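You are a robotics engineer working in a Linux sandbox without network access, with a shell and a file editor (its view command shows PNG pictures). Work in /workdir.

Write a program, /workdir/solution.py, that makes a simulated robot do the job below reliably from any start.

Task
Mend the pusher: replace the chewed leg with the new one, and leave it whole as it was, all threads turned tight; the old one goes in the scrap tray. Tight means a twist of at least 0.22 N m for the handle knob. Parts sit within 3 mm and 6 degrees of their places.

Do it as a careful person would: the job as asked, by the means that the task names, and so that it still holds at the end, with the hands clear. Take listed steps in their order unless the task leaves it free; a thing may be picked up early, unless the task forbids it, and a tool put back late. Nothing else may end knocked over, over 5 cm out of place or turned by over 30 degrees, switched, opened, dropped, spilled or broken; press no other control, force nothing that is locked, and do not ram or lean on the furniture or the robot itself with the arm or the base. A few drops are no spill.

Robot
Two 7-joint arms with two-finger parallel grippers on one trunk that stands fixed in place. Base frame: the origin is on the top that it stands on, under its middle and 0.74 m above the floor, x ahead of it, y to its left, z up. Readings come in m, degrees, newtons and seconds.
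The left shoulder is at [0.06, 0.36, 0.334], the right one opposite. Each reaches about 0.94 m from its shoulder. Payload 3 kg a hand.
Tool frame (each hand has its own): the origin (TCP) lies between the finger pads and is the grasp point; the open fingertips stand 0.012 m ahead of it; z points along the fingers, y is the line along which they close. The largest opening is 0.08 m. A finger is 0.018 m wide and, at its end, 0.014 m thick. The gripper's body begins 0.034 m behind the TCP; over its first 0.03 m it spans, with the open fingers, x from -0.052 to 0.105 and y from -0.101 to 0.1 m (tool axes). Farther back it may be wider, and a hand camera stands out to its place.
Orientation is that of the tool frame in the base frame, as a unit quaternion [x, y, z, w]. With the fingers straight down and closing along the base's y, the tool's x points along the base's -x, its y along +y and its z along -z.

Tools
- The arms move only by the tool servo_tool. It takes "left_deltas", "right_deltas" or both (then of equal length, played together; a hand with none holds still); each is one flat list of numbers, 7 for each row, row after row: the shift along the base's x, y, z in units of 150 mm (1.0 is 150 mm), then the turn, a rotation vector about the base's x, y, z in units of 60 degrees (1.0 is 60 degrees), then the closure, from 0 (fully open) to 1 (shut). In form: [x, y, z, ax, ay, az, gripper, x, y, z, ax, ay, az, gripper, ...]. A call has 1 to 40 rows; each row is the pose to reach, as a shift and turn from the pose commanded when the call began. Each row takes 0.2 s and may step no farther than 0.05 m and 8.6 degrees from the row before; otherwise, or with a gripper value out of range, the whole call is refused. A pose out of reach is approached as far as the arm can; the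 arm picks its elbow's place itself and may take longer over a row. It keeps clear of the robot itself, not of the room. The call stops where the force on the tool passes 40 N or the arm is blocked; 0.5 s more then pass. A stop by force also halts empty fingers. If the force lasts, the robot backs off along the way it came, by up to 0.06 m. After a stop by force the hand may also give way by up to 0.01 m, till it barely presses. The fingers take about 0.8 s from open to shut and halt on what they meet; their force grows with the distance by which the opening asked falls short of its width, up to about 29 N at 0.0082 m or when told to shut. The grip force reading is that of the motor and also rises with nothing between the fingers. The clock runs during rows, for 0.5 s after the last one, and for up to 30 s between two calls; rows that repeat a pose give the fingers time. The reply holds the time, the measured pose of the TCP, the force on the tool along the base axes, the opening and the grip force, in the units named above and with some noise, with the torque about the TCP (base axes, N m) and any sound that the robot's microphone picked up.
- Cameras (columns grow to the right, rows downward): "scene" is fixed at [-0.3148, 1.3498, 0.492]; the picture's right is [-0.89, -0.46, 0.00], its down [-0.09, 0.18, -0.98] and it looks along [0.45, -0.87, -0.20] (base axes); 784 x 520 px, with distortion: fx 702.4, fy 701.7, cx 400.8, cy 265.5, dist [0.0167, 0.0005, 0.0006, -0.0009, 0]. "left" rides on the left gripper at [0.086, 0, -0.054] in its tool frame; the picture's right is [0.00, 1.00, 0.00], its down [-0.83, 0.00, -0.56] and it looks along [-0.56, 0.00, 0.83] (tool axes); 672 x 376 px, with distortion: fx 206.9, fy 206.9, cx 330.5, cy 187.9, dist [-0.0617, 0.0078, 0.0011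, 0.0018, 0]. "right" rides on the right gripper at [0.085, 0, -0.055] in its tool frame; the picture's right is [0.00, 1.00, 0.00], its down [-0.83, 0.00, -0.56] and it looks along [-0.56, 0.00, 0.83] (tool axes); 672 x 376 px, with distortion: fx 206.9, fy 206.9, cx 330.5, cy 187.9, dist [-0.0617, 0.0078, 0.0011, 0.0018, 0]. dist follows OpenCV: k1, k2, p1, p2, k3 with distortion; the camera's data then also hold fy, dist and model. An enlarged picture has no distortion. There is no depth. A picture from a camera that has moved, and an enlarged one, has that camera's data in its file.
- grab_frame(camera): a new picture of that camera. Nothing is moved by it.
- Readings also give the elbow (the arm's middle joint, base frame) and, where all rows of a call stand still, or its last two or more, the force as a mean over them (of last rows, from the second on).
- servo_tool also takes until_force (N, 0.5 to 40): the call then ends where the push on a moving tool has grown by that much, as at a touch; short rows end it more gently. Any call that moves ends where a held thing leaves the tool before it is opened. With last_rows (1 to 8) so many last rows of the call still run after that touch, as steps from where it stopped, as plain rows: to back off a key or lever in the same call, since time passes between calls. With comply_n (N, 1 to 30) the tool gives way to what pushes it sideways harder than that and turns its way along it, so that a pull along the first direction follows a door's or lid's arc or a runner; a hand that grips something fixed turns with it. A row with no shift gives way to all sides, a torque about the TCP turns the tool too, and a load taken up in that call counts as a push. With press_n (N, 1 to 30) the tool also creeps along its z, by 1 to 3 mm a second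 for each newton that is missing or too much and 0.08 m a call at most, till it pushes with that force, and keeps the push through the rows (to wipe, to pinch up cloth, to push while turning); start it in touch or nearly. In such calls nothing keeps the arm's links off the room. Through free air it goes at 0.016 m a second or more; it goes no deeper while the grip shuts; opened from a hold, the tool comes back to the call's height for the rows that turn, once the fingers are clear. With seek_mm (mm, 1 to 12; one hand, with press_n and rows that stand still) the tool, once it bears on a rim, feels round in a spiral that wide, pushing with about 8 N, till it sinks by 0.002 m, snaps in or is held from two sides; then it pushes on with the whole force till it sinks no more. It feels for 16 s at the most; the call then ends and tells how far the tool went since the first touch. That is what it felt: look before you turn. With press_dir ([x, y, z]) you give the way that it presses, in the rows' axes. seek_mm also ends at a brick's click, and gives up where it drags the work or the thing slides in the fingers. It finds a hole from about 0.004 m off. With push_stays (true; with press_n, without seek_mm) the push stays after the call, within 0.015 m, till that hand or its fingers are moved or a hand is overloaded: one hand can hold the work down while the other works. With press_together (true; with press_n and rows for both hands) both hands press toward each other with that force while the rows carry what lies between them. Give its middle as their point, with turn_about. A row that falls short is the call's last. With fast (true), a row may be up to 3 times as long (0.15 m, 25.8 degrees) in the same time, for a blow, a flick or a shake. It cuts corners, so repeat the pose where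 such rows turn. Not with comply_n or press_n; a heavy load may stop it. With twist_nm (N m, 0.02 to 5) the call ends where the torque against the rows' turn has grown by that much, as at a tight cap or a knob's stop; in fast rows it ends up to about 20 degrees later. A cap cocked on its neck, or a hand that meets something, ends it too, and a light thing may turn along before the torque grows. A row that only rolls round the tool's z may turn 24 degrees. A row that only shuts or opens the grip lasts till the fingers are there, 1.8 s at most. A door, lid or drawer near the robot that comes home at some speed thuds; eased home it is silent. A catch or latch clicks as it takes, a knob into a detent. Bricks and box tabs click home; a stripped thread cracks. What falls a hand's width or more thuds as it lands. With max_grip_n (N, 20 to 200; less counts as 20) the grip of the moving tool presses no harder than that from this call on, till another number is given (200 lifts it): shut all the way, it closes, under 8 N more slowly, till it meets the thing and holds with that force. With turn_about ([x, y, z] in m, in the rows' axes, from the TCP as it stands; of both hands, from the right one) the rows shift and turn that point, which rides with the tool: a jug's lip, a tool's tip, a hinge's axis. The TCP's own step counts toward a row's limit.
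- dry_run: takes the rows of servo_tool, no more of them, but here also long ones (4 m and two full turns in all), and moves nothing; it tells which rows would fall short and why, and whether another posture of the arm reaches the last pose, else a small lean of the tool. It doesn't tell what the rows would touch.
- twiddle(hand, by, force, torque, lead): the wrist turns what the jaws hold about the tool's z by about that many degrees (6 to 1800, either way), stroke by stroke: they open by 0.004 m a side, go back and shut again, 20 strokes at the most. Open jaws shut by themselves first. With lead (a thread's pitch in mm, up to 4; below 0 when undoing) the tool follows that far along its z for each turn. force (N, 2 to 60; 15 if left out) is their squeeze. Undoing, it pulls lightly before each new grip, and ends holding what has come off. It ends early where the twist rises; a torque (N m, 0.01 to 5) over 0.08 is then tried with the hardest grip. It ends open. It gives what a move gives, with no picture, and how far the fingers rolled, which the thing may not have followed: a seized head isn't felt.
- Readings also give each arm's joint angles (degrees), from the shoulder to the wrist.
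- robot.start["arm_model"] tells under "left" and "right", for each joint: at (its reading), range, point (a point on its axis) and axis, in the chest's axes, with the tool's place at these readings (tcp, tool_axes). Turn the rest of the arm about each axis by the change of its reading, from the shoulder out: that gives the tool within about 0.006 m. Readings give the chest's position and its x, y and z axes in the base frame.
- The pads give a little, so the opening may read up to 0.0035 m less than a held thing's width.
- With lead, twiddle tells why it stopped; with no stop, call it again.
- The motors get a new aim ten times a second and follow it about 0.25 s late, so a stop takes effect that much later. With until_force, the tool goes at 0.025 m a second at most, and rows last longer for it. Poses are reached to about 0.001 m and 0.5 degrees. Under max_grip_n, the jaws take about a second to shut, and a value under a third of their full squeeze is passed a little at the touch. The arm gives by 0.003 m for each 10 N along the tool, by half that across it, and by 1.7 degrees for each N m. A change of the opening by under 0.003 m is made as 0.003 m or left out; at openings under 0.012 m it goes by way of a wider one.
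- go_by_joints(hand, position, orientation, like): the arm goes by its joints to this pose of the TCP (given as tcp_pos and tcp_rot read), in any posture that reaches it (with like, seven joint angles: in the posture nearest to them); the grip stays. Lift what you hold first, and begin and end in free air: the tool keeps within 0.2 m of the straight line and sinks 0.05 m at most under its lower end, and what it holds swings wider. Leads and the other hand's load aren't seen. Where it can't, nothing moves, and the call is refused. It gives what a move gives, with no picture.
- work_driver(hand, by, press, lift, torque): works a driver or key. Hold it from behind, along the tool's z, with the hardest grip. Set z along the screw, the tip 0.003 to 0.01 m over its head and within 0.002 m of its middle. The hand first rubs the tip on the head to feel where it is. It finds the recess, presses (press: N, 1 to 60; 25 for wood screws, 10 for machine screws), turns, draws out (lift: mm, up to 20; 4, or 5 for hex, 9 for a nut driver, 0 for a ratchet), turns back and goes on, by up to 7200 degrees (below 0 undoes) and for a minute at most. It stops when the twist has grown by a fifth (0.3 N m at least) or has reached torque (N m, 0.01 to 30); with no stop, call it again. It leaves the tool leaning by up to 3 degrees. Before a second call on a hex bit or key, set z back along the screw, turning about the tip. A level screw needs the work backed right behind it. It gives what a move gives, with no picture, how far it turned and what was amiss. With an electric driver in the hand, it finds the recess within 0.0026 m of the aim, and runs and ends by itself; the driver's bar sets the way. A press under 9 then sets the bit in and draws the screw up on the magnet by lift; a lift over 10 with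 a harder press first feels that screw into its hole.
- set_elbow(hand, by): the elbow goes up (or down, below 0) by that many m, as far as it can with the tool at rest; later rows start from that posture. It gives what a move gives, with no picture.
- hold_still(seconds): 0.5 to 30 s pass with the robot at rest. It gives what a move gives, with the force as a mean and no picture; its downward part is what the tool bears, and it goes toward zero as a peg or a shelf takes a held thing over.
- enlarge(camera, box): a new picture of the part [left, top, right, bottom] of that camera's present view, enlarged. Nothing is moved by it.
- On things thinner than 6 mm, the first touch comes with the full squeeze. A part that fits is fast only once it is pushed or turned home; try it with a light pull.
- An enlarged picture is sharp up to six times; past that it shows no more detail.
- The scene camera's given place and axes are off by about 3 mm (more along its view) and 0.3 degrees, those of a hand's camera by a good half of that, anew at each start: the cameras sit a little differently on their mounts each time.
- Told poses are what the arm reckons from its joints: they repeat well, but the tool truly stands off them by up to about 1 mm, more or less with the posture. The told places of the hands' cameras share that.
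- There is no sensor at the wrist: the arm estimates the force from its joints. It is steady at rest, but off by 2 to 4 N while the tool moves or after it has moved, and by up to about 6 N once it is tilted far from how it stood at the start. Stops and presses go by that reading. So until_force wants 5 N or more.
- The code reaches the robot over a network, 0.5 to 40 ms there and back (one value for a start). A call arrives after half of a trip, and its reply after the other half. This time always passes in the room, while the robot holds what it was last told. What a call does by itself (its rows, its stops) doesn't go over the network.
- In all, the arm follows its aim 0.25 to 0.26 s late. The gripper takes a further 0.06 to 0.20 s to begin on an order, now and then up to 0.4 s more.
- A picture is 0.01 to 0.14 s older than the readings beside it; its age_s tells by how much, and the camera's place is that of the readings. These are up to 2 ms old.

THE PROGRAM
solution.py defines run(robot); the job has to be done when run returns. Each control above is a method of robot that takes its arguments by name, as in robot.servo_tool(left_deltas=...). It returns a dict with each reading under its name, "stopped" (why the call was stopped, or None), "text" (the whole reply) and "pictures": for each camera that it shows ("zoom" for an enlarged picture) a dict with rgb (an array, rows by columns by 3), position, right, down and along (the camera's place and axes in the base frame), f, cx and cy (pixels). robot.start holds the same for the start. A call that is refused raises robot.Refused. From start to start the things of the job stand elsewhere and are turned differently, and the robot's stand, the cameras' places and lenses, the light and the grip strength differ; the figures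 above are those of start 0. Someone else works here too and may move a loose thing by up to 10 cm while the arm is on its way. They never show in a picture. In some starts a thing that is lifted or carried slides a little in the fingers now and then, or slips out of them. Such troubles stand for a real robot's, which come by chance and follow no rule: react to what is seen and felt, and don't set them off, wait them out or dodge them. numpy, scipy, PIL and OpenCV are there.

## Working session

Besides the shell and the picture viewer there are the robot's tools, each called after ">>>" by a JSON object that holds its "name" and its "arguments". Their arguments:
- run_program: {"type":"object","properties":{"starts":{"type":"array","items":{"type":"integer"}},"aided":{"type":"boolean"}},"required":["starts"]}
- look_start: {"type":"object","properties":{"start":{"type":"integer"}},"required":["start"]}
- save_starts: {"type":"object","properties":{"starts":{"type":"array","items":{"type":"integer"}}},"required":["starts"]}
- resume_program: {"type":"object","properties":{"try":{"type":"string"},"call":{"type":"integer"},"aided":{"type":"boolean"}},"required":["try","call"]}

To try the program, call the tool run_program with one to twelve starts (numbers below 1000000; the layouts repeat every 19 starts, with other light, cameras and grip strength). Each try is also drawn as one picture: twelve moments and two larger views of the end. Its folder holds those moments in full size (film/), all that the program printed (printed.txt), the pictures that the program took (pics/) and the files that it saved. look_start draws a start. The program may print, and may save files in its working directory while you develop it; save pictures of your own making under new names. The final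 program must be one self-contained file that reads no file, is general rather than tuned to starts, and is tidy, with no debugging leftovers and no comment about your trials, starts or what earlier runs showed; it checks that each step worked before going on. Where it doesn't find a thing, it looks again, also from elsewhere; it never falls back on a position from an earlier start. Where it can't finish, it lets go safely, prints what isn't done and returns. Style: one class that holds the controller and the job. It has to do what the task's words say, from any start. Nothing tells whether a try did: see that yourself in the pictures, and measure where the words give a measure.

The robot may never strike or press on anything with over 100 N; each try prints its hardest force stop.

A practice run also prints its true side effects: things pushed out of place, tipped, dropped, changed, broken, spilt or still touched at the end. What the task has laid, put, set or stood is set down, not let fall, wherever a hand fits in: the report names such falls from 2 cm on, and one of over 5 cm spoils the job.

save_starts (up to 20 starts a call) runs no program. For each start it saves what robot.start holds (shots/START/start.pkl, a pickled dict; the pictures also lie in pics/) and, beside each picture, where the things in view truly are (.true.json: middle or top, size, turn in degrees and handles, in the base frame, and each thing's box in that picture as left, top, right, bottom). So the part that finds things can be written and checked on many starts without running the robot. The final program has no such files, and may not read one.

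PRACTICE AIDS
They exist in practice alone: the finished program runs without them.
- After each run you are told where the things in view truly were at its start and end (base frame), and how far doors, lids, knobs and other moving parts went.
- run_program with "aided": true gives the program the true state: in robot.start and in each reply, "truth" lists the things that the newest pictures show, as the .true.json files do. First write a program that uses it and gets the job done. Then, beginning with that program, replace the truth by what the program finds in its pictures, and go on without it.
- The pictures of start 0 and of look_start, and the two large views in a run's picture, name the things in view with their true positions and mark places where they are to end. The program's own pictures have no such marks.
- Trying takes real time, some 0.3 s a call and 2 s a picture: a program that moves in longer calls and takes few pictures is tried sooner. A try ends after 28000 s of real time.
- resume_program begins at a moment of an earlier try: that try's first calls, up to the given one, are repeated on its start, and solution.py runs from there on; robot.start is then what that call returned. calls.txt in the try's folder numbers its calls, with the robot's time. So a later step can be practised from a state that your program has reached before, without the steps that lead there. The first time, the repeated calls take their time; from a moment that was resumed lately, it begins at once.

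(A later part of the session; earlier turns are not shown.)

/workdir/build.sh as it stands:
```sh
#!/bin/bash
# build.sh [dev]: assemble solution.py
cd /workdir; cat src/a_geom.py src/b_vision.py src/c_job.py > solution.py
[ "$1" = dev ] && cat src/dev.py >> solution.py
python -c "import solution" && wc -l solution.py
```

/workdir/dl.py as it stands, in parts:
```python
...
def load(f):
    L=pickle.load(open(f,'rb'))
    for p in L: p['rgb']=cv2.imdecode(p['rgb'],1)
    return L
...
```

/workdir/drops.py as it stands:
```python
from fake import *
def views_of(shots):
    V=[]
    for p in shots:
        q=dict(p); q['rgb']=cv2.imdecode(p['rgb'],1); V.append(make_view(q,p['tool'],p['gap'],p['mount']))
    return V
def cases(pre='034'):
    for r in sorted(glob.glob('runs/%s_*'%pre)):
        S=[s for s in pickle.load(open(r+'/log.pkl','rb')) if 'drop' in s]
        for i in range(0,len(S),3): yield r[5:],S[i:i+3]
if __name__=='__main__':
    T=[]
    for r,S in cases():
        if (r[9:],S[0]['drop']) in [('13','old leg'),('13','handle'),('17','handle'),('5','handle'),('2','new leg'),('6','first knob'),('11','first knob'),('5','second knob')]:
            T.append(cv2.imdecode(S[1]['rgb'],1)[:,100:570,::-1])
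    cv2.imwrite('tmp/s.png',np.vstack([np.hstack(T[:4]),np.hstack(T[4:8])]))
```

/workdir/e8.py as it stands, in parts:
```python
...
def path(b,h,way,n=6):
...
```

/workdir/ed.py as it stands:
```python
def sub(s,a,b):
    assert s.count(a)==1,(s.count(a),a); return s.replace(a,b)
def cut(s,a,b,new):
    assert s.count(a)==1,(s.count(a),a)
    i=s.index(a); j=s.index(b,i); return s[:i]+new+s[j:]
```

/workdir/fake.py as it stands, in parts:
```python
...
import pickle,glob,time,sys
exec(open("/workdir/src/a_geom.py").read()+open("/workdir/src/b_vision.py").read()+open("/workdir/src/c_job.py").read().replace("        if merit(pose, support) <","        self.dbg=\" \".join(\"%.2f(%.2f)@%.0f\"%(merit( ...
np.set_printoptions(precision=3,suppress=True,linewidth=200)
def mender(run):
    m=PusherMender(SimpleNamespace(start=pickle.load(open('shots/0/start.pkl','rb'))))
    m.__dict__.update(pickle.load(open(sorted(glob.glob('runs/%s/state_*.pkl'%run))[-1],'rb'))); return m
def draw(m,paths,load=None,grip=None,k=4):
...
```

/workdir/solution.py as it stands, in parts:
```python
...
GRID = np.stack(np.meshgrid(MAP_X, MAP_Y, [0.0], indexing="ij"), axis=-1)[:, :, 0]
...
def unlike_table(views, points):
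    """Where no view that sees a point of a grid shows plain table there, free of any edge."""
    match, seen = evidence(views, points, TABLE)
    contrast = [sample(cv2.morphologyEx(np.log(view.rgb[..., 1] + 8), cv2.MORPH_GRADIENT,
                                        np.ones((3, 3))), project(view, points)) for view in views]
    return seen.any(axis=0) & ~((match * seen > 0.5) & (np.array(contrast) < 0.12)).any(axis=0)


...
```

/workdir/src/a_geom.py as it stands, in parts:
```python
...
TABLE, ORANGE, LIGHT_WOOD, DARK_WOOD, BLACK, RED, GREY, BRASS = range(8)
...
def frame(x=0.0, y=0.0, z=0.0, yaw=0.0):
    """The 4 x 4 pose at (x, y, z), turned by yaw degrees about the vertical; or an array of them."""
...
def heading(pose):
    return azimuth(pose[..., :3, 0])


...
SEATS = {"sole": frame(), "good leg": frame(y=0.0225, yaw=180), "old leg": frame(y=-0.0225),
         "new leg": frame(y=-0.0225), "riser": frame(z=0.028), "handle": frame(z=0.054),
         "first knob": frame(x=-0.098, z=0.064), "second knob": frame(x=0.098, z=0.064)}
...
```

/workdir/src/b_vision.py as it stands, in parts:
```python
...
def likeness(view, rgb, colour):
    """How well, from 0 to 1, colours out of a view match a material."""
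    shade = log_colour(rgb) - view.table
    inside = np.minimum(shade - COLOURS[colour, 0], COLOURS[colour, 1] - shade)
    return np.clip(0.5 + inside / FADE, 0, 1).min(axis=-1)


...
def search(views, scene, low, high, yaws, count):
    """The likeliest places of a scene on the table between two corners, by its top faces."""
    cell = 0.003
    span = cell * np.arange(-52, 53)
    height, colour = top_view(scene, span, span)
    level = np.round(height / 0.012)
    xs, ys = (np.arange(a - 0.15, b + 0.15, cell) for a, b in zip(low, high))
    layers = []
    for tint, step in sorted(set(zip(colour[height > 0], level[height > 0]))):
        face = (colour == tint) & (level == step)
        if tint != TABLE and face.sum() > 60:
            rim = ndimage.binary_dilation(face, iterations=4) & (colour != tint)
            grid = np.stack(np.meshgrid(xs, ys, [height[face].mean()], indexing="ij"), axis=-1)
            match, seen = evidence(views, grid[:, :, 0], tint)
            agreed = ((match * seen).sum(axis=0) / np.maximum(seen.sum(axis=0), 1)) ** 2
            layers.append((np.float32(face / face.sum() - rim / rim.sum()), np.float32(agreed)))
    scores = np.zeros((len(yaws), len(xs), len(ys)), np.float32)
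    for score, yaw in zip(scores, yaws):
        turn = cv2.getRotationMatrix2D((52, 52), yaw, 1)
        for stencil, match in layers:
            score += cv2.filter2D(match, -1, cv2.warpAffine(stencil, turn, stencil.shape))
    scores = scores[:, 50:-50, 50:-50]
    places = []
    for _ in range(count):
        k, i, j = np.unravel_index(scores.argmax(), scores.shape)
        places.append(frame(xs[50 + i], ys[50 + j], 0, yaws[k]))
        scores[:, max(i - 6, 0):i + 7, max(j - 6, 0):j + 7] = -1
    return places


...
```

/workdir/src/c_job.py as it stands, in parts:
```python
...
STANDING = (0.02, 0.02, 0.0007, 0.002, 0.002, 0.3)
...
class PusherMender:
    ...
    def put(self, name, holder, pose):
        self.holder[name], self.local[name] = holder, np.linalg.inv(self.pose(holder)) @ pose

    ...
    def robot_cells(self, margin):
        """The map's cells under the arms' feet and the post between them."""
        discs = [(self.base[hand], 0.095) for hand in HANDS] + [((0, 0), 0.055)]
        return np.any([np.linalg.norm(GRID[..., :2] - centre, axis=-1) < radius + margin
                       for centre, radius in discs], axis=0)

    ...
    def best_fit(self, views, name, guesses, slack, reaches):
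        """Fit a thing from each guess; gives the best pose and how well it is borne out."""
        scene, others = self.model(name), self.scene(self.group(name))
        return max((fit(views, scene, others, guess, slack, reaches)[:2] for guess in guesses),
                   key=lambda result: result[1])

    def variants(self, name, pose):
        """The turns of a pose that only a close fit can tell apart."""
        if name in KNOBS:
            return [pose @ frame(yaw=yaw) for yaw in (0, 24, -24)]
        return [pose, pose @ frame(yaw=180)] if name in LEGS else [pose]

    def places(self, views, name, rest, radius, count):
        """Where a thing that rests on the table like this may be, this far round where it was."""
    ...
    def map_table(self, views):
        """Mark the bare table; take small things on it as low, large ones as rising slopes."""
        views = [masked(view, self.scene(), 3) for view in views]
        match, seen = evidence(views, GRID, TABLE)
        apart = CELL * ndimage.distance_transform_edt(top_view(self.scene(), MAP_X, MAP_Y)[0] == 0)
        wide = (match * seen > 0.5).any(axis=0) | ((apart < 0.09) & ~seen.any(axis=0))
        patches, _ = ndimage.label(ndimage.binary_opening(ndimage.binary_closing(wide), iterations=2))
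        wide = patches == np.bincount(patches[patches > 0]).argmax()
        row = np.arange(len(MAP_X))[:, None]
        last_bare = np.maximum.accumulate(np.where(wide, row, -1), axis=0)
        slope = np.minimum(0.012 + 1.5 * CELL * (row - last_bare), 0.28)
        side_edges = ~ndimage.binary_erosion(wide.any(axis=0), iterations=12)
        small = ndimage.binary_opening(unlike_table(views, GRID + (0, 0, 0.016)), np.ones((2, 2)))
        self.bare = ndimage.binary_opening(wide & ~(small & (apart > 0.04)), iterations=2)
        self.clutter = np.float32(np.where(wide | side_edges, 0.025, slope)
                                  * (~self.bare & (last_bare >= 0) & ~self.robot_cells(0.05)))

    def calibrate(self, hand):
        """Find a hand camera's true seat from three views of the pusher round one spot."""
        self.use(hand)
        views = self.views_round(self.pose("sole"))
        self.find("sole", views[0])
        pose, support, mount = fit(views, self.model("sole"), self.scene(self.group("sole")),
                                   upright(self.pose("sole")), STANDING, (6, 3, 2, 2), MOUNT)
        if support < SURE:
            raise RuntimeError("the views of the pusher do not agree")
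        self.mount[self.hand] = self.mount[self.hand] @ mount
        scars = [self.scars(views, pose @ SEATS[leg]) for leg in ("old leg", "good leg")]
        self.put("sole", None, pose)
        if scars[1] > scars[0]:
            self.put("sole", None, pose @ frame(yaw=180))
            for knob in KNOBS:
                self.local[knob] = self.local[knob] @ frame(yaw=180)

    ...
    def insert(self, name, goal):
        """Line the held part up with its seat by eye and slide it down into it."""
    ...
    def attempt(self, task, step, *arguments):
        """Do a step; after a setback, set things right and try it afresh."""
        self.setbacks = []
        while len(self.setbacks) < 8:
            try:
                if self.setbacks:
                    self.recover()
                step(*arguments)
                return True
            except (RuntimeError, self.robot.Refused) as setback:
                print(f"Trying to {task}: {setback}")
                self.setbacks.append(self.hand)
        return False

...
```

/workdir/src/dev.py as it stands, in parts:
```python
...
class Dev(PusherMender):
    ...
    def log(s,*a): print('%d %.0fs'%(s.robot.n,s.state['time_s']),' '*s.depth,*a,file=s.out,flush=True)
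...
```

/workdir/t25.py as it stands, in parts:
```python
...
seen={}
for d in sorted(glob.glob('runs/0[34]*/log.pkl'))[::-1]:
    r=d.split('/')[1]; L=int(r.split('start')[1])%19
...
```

View /workdir/tmp/s.png

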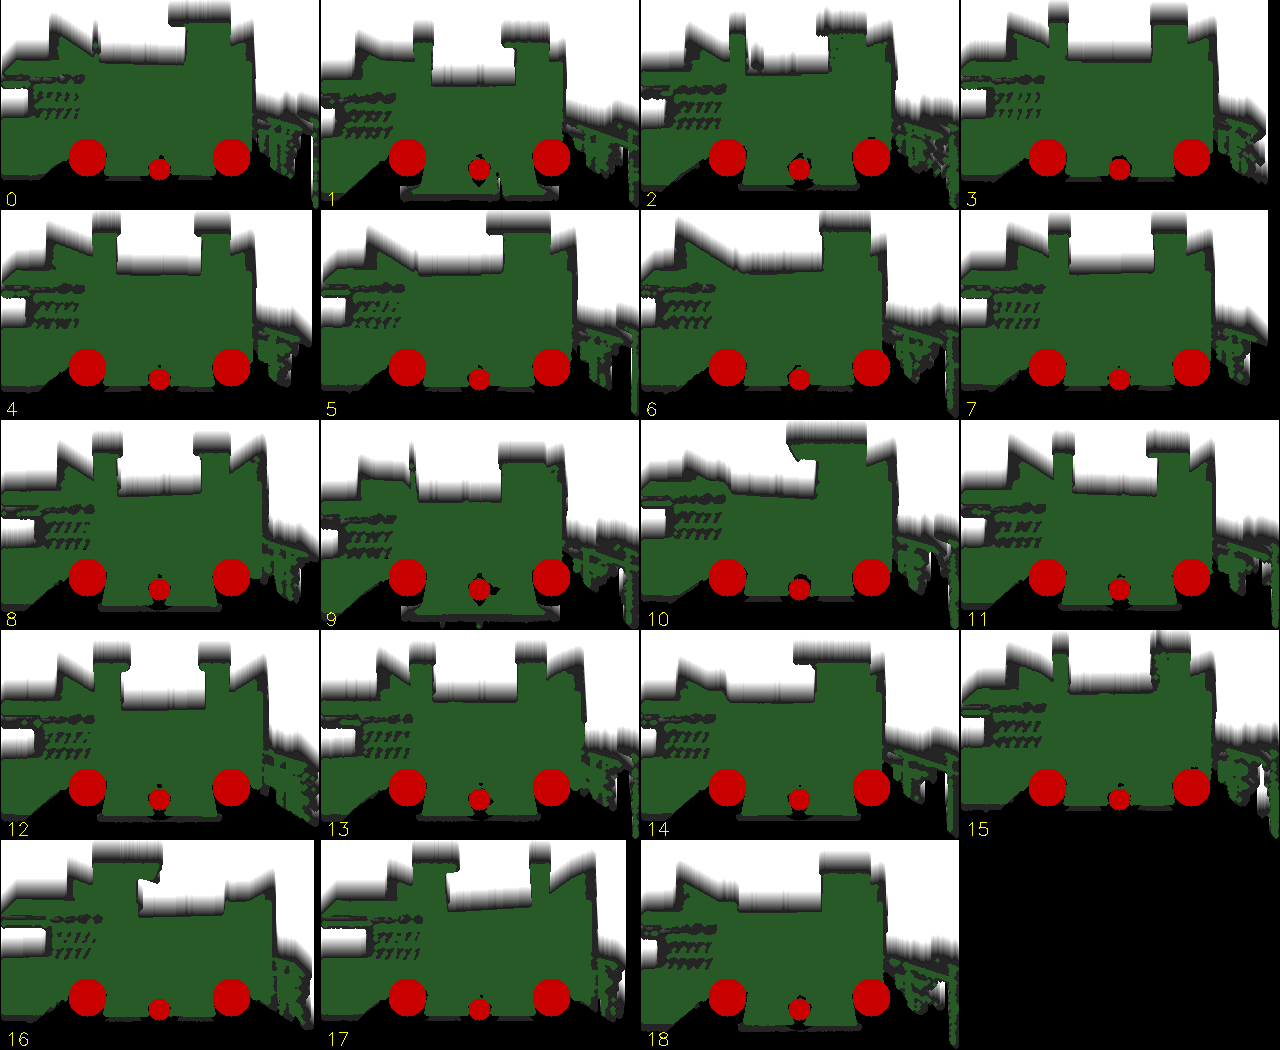

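```bash
cd /workdir && cat > tmp/ed45.py <<'EOF'
import sys; sys.path.insert(0,'/workdir')
from ed import *
s=open('src/c_job.py').read()
s=sub(s,'''        side_edges = ~ndimage.binary_erosion(wide.any(axis=0), iterations=12)
''','''        short = last_bare[-1] < 0.75 * np.median(last_bare[-1])
        off_table = np.minimum.accumulate(short) | np.minimum.accumulate(short[::-1])[::-1]
''')
s=sub(s,"np.where(wide | side_edges, 0.025, slope)","np.where(wide | off_table, 0.025, slope)")
s=sub(s,"ndimage.binary_opening(wide & ~(small & (apart > 0.04)), iterations=2)","ndimage.binary_opening(wide & ~off_table & ~(small & (apart > 0.04)), iterations=2)")
open('src/c_job.py','w').write(s)
EOF
python tmp/ed45.py && ./build.sh dev; cat fake.py; cat > t26.py <<'EOF'
from drops import *
import glob
seen={}
for d in sorted(glob.glob('runs/0[34]*/log.pkl'))[::-1]:
    r=d.split('/')[1]; L=int(r.split('start')[1])%19
    if L in seen or not glob.glob('runs/%s/state_*.pkl'%r): continue
    try: m=mender(r)
    except Exception as e: continue
    S=pickle.load(open(d,'rb'))
    if len(S)<6 or len(S[4]['poses'])<9: continue
    m.holder=dict.fromkeys(S[4]['poses']); m.local=dict(S[4]['poses']); m.map_table(views_of(S[:4]))
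    im=np.dstack([np.uint8(np.clip(m.clutter*1500,0,255))]*3); im[m.bare]=(40,90,40); im[m.robot_cells(0)]=(0,0,200)
    im=np.ascontiguousarray(im[::-1,::-1]); cv2.putText(im,str(L),(5,205),0,0.6,(0,255,255),1); seen[L]=im
T=[seen[L] for L in sorted(seen)]; T+=[T[0]*0]*(20-len(T))
cv2.imwrite('tmp/s.png',np.vstack([np.hstack(T[i:i+4]) for i in range(0,20,4)]))
EOF
python t26.py
```

```text
1865 solution.py
# offline mender with a saved state
import os; os.environ['OMP_NUM_THREADS']='1'; os.environ['OPENBLAS_NUM_THREADS']='1'
import pickle,glob,time,sys
exec(open("/workdir/src/a_geom.py").read()+open("/workdir/src/b_vision.py").read()+open("/workdir/src/c_job.py").read().replace("        if merit(pose, support) <","        self.dbg=\" \".join(\"%.2f(%.2f)@%.0f\"%(merit(*f),f[1],tilt(f[0])) for f in sorted(fits,key=lambda f:-merit(*f))[:4]); self.fits=fits\n        if merit(pose, support) <"))
np.set_printoptions(precision=3,suppress=True,linewidth=200)
def mender(run):
    m=PusherMender(SimpleNamespace(start=pickle.load(open('shots/0/start.pkl','rb'))))
    m.__dict__.update(pickle.load(open(sorted(glob.glob('runs/%s/state_*.pkl'%run))[-1],'rb'))); return m
def draw(m,paths,load=None,grip=None,k=4):
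    h=m.heights(m.group(load) if load else ()); im=cv2.applyColorMap(np.uint8(np.clip(h/0.13,0,1)*255),cv2.COLORMAP_BONE); im[(h==0)&m.bare]=(40,60,40)
    im=cv2.resize(im,None,fx=k,fy=k,interpolation=cv2.INTER_NEAREST)
    P=lambda p:(int(((p[1]-MAP_Y[0])/CELL+.5)*k),int(((p[0]-MAP_X[0])/CELL+.5)*k))
    for poses in paths:
        for p in poses:
            cv2.circle(im,P(p[:3,3]),2,(0,255,255),-1)
            if load:
                q=p@np.linalg.inv(grip); c=int(np.clip(q[2,3]/0.1,0,1)*255)
                cv2.line(im,*[P(x) for x in carry(q,np.array([(-.11,0,0),(.11,0,0)]))],(255-c,80,c),1)
    return im[::-1,::-1][20*k:-10*k,50*k:-60*k]
```

View /workdir/tmp/s.png

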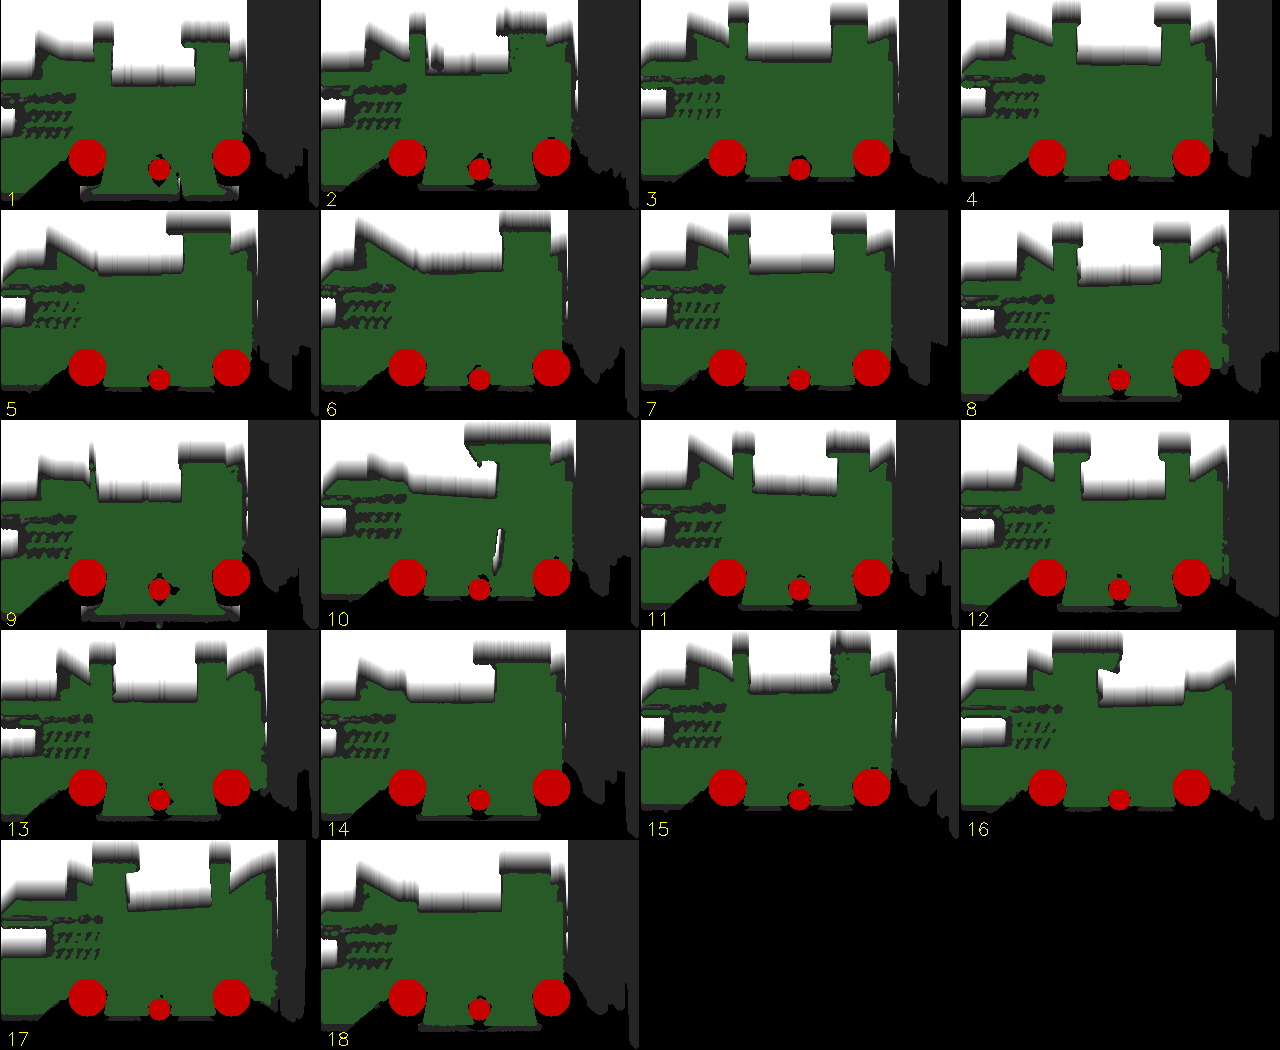

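```bash
cd /workdir && head -22 runs/043_start48/log.txt | cut -c1-150; echo; for d in runs/04[0-3]*; do n=$(sed -n '1,/> calibrate/p' $d/log.txt | grep -c "> overview"); echo -n "${d#runs/}:$n:$(sed -n '1,/> calibrate/p' $d/log.txt | grep -o 'sup [0-9.]*' | cut -c5- | tr '\n' ',') "; done
```

```text
0 0s  > survey  l
5 8s   > overview  r
17 20s   fit sole/None n3 sup 0.46 d -72.6 72.0 -3.1 | -0.1 0.0 63.1 err -0.7 -0.8 -3.6 0.1 tilt 0
17 20s   fit tray/None n3 sup 0.92 d -0.0 -272.6 -3.6 | 0.1 -0.1 13.8 
17 20s   fit new leg/None n6 sup 0.11 d 405.6 182.4 0.0 | -0.0 0.0 -113.1 err -289.7 384.2 -0.5 3.9 tilt 0
19 37s   > overview  l
31 51s   fit new leg/None n6 sup 0.90 d -106.2 -87.1 0.5 | 0.0 -0.0 173.3 err -0.0 -2.0 0.0 0.3 tilt 0
31 51s  > calibrate left l
40 64s   fit sole/None n1 sup 0.60 d 3.2 2.3 2.0 | 0.0 0.0 -0.1 err 2.4 1.5 -1.6 -0.0 tilt 0
40 64s   < scars  0.0
40 64s   < scars  0.2941
40 64s  > calibrate right l
51 87s   fit sole/None n1 sup 0.58 d 0.8 0.7 -0.5 | -0.0 0.1 -0.3 err 0.2 0.8 -1.2 -0.4 tilt 0
51 87s   < scars  0.2656
51 87s   < scars  0.0
51 87s  > make_room  r
51 87s  > take_off first knob r
51 87s   > unscrew first knob r
55 91s     fit sole/None n1 sup 0.63 d 1.1 0.2 1.2 | 0.1 0.0 0.0 err 1.4 -0.3 0.4 -0.3 tilt 0
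55 91s     fit first knob/sole n3 sup 0.86 d 0.1 0.1 -0.2 | -0.0 0.0 -35.8 err -1.3 -0.3 1.2 -0.1 tilt 0
57 93s    < reach_knob first knob 180.0
61 104s    < firm_turn first knob [71.8089  0.    ] gap 0.0463 0.1 z 0.0847 q [ 48  26  19 125 -17  31  -1]

040_start1:1:0.65,0.83,0.81, 040_start10:1:0.41,0.84,0.91, 040_start14:1:0.67,0.83,0.92, 040_start15:1:0.61,0.77,0.62, 040_start18:1:0.67,0.77,0.55, 040_start4:1:0.64,0.96,0.94, 040_start5:1:0.53,0.88,0.75, 040_start9:1:0.73,0.91,0.95, 041_start39:1:0.62,0.75,0.77, 041_start40:1:0.65,0.60,0.87, 041_start41:1:0.37,0.69,0.62, 041_start43:1:0.46,0.80,0.79, 041_start44:1:0.45,0.72,0.63, 041_start45:1:0.58,0.92,0.93, 041_start46:1:0.65,0.89,0.87, 041_start49:1:0.59,0.96,0.95, 042_start44:1:0.50,0.68,0.71, 042_start45:1:0.55,0.92,0.90, 042_start46:1:0.69,0.98,0.84, 042_start47:1:0.66,0.67,0.75, 042_start48:2:0.46,0.91,0.08,0.93, 042_start50:1:0.63,0.88,0.96, 042_start51:1:0.51,0.71,0.87, 042_start58:1:0.82,0.93,0.88, 043_start44:1:0.48,0.73,0.62, 043_start47:1:0.66,0.63,0.75, 043_start48:2:0.46,0.92,0.11,0.90, 043_start52:1:0.64,0.77,0.77, 043_start53:1:0.58,0.83,0.75, 043_start58:1:0.83,0.94,0.82, 
```

```bash
cd /workdir && cat > t27.py <<'EOF'
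from drops import *
r=sys.argv[1]; S=pickle.load(open('runs/%s/log.pkl'%r,'rb')); V=views_of(S[:4])
T=[np.vstack([np.uint8(v.rgb[...,::-1]),np.dstack([np.uint8(255*likeness(v,v.rgb,ORANGE)*v.clear)]*3)]) for v in V]
print([v.table.round(2) for v in V])
cv2.imwrite('tmp/s.png',cv2.resize(np.hstack(T),None,fx=.6,fy=.6))
EOF
python t27.py 043_start48
```

```text
[array([ 0.17,  0.24,  4.96, -0.07], dtype=float32), array([ 0.17,  0.24,  4.97, -0.07], dtype=float32), array([ 0.17,  0.25,  5.  , -0.08], dtype=float32), array([ 0.18,  0.25,  4.95, -0.07], dtype=float32)]
```

View /workdir/tmp/s.png

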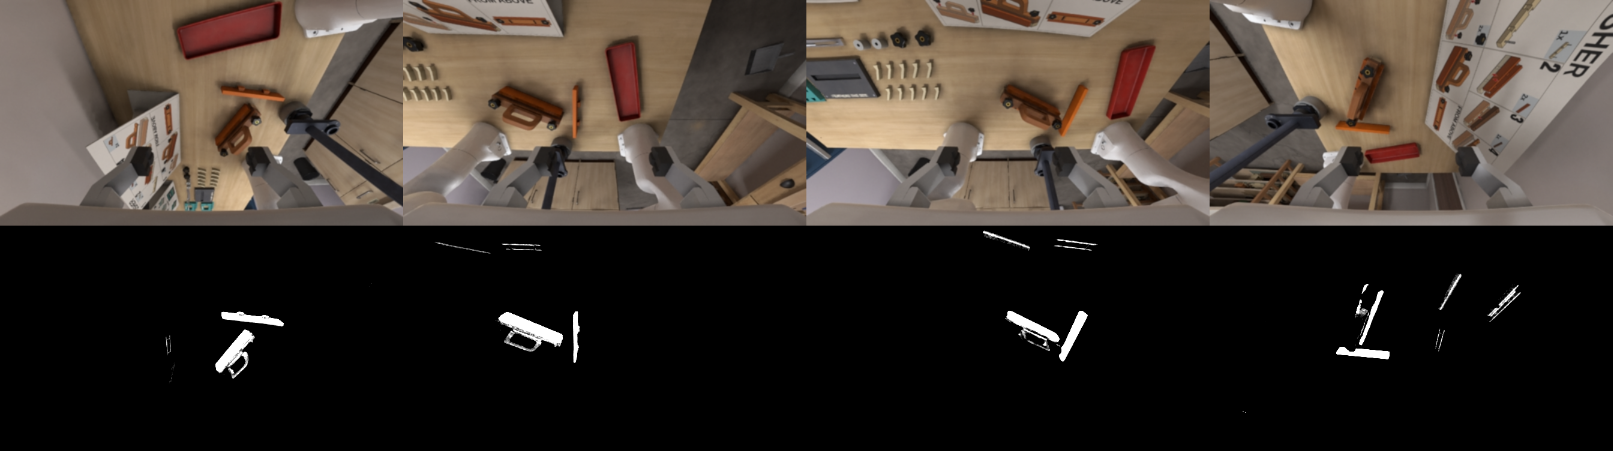

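```bash
cd /workdir && cat > t28.py <<'EOF'
from drops import *
r=sys.argv[1]; S=pickle.load(open('runs/%s/log.pkl'%r,'rb')); V=views_of(S[:4]); m=mender(r)
m.holder=dict(S[4]['holder']); m.local={n:(np.linalg.inv(S[4]['poses']['sole'])@p if m.holder[n]=='sole' else p) for n,p in S[4]['poses'].items()}
m.put('new leg',None,frame(0.3))
for p in m.places(V,'new leg',frame(),1.0,5):
    for g in m.variants('new leg',p):
        q,s=m.best_fit(V,'new leg',[g],STANDING,(9,5,3,2)); print(g[:2,3],'%.0f'%heading(g),'->',q[:3,3],'%.0f %.2f'%(heading(q),s))
EOF
python t28.py 043_start48
```

```text
[0.678 0.146] 60 -> [0.686 0.125 0.   ] 62 0.06
[0.678 0.146] -120 -> [ 0.682  0.128 -0.   ] -113 0.04
[0.699 0.182] 60 -> [0.707 0.179 0.   ] 66 0.05
[0.699 0.182] -120 -> [0.706 0.182 0.   ] -113 0.11
[0.666 0.125] 60 -> [0.676 0.108 0.   ] 58 0.00
[0.666 0.125] -120 -> [ 0.67   0.112 -0.   ] -118 0.00
[0.654 0.104] 60 -> [0.664 0.093 0.   ] 56 0.03
[0.654 0.104] -120 -> [0.668 0.098 0.   ] -123 0.01
[ 0.201 -0.091] -10 -> [ 0.193 -0.09  -0.003] -7 0.86
[ 0.201 -0.091] 170 -> [ 0.193 -0.09  -0.003] 173 0.95
```

```bash
cd /workdir && python - <<'EOF'
from ed import *
s=open('src/b_vision.py').read()
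s=sub(s,"np.maximum(seen.sum(axis=0), 1)) ** 2","(seen.sum(axis=0) + 0.5)) ** 2")
open('src/b_vision.py','w').write(s)
EOF
cat > t29.py <<'EOF'
from drops import *
done=set()
for d in sorted(glob.glob('runs/0[234]*/log.pkl'))[::-1]:
    r=d.split('/')[1]; k=int(r.split('start')[1])
    if k in done or k%2!=int(sys.argv[1]): continue
    try: m=mender(r); S=pickle.load(open(d,'rb'))
    except Exception: continue
    if len(S)<12 or S[0]['poses'] or 'sole' not in S[9]['poses']: continue
    done.add(k); V=views_of(S[:4]); T=S[9]['poses']; m.holder={}; m.local={}; out='%d '%k
    for name in ('sole','tray','new leg'):
        m.put(name,None,frame(0.3))
        if name=='sole':
            for part in SEATS.keys()-{'sole','new leg'}: m.holder[part],m.local[part]='sole',SEATS[part]
        P=m.places(V,name,frame(),1.0,3); e=[np.linalg.norm((p-T[name])[:2,3]) for p in P]
        out+='%d:%.0f '%(np.argmax(np.array(e+[0])<0.02),1000*min(e)); m.put(name,None,T[name])
    print(out,end='| ',flush=True)
EOF
(python t29.py 0 > tmp/a.txt & python t29.py 1 > tmp/b.txt; wait); cat tmp/a.txt tmp/b.txt
```

```text
58 0:6 0:2 1:9 | 52 0:1 0:3 0:10 | 48 0:7 0:6 0:8 | 44 0:4 0:7 0:5 | 50 0:3 0:5 0:2 | 46 0:4 0:5 0:4 | 40 0:3 0:5 0:8 | 4 0:4 0:6 0:3 | 18 0:4 0:3 0:8 | 14 0:1 0:6 0:5 | 10 0:4 0:4 0:5 | 34 0:3 0:7 0:1 | 28 0:3 0:10 0:4 | 20 0:12 0:0 0:7 | 16 0:2 0:6 0:6 | 8 0:3 0:8 0:9 | 6 0:3 0:1 0:6 | 2 0:2 0:5 0:5 | 12 0:2 0:7 0:7 | 42 0:1 0:2 0:1 | 0 0:7 0:3 0:6 | 53 0:7 0:8 0:2 | 47 0:5 0:12 0:5 | 51 0:3 0:7 0:8 | 45 0:4 0:3 0:6 | 49 0:3 0:6 0:6 | 43 0:1 0:5 0:5 | 41 0:7 0:4 0:6 | 39 0:5 0:4 0:8 | 9 0:6 0:9 0:5 | 5 0:3 0:4 0:7 | 15 0:6 0:8 0:1 | 1 0:5 0:5 0:11 | 37 0:4 0:3 0:6 | 33 0:1 0:3 0:5 | 23 0:3 0:5 0:5 | 3 0:6 0:4 0:6 | 11 0:2 0:2 0:5 | 17 0:2 0:17 0:7 | 13 0:2 0:5 0:6 | 7 0:3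 0:1 0:4 | 
```

```bash
cd /workdir && python - <<'EOF'
from ed import *
s=open('src/c_job.py').read()
s=cut(s,"        short = last_bare[-1] <","\n    def calibrate",'''        # Past the table's side edges it ends early, and nothing tall stands there.
        short = ndimage.binary_dilation(last_bare[-1] < 0.75 * np.median(last_bare[-1]), iterations=3)
        outside = np.minimum.accumulate(short) | np.minimum.accumulate(short[::-1])[::-1]
        small = ndimage.binary_opening(unlike_table(views, GRID + (0, 0, 0.016)), np.ones((2, 2)))
        self.bare = ndimage.binary_opening(wide & ~outside & ~(small & (apart > 0.04)), iterations=2)
        self.clutter = np.float32(np.where(wide | outside, 0.025, slope)
                                  * (~self.bare & (last_bare >= 0) & ~self.robot_cells(0.05)))
''')
open('src/c_job.py','w').write(s)
EOF
./build.sh; python -m pyflakes solution.py 2>&1 | head; awk 'length>110{print FILENAME": "FNR": "length}' solution.py; python - <<'EOF'
import re,ast
s=open('/workdir/solution.py').read(); t=ast.parse(s)
names=set()
for n in ast.walk(t):
    if isinstance(n,ast.FunctionDef): names.add(n.name)
    if isinstance(n,ast.Name) and isinstance(n.ctx,ast.Store): names.add(n.id)
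    if isinstance(n,ast.Attribute) and isinstance(n.ctx,ast.Store): names.add(n.attr)
print([n for n in names if len(re.findall(r'\b%s\b'%n,s))<2])
for f in ast.walk(t):
    if isinstance(f,ast.FunctionDef):
        st={n.id for n in ast.walk(f) if isinstance(n,ast.Name) and isinstance(n.ctx,ast.Store)}|{a.arg for a in f.args.args}
        ld={n.id for n in ast.walk(f) if isinstance(n,ast.Name) and isinstance(n.ctx,ast.Load)}
        if st-ld-{'_','self'}: print(f.name,st-ld-{'_','self'})
import collections
print(collections.Counter(len(l)//5*5 for l in s.split('\n') if len(l)>=100))
EOF
grep -n -i "start[s ]\|trial\|run[s ]" solution.py | grep "#\|\"\"\"" | head
```

```text
1776 solution.py
python3.13: No module named pyflakes
['__init__', 'run']
search {'score'}
scars {'shown'}
Counter({100: 49, 105: 13, 110: 2})
752:        """Poses from start to goal, round or over what is in the way; a load is carried low."""
809:        """Run the working hand through poses. True if a stop asked for in options ended that."""
```

```bash
cd /workdir && python - <<'EOF'
from ed import *
s=open('src/c_job.py').read()
s=sub(s,"except (RuntimeError, self.robot.Refused) as setback:","except (RuntimeError, ValueError, self.robot.Refused) as setback:")
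open('src/c_job.py','w').write(s)
EOF
./build.sh && python t26.py && cp solution.py tmp/final_044.py
```

```text
1776 solution.py
```

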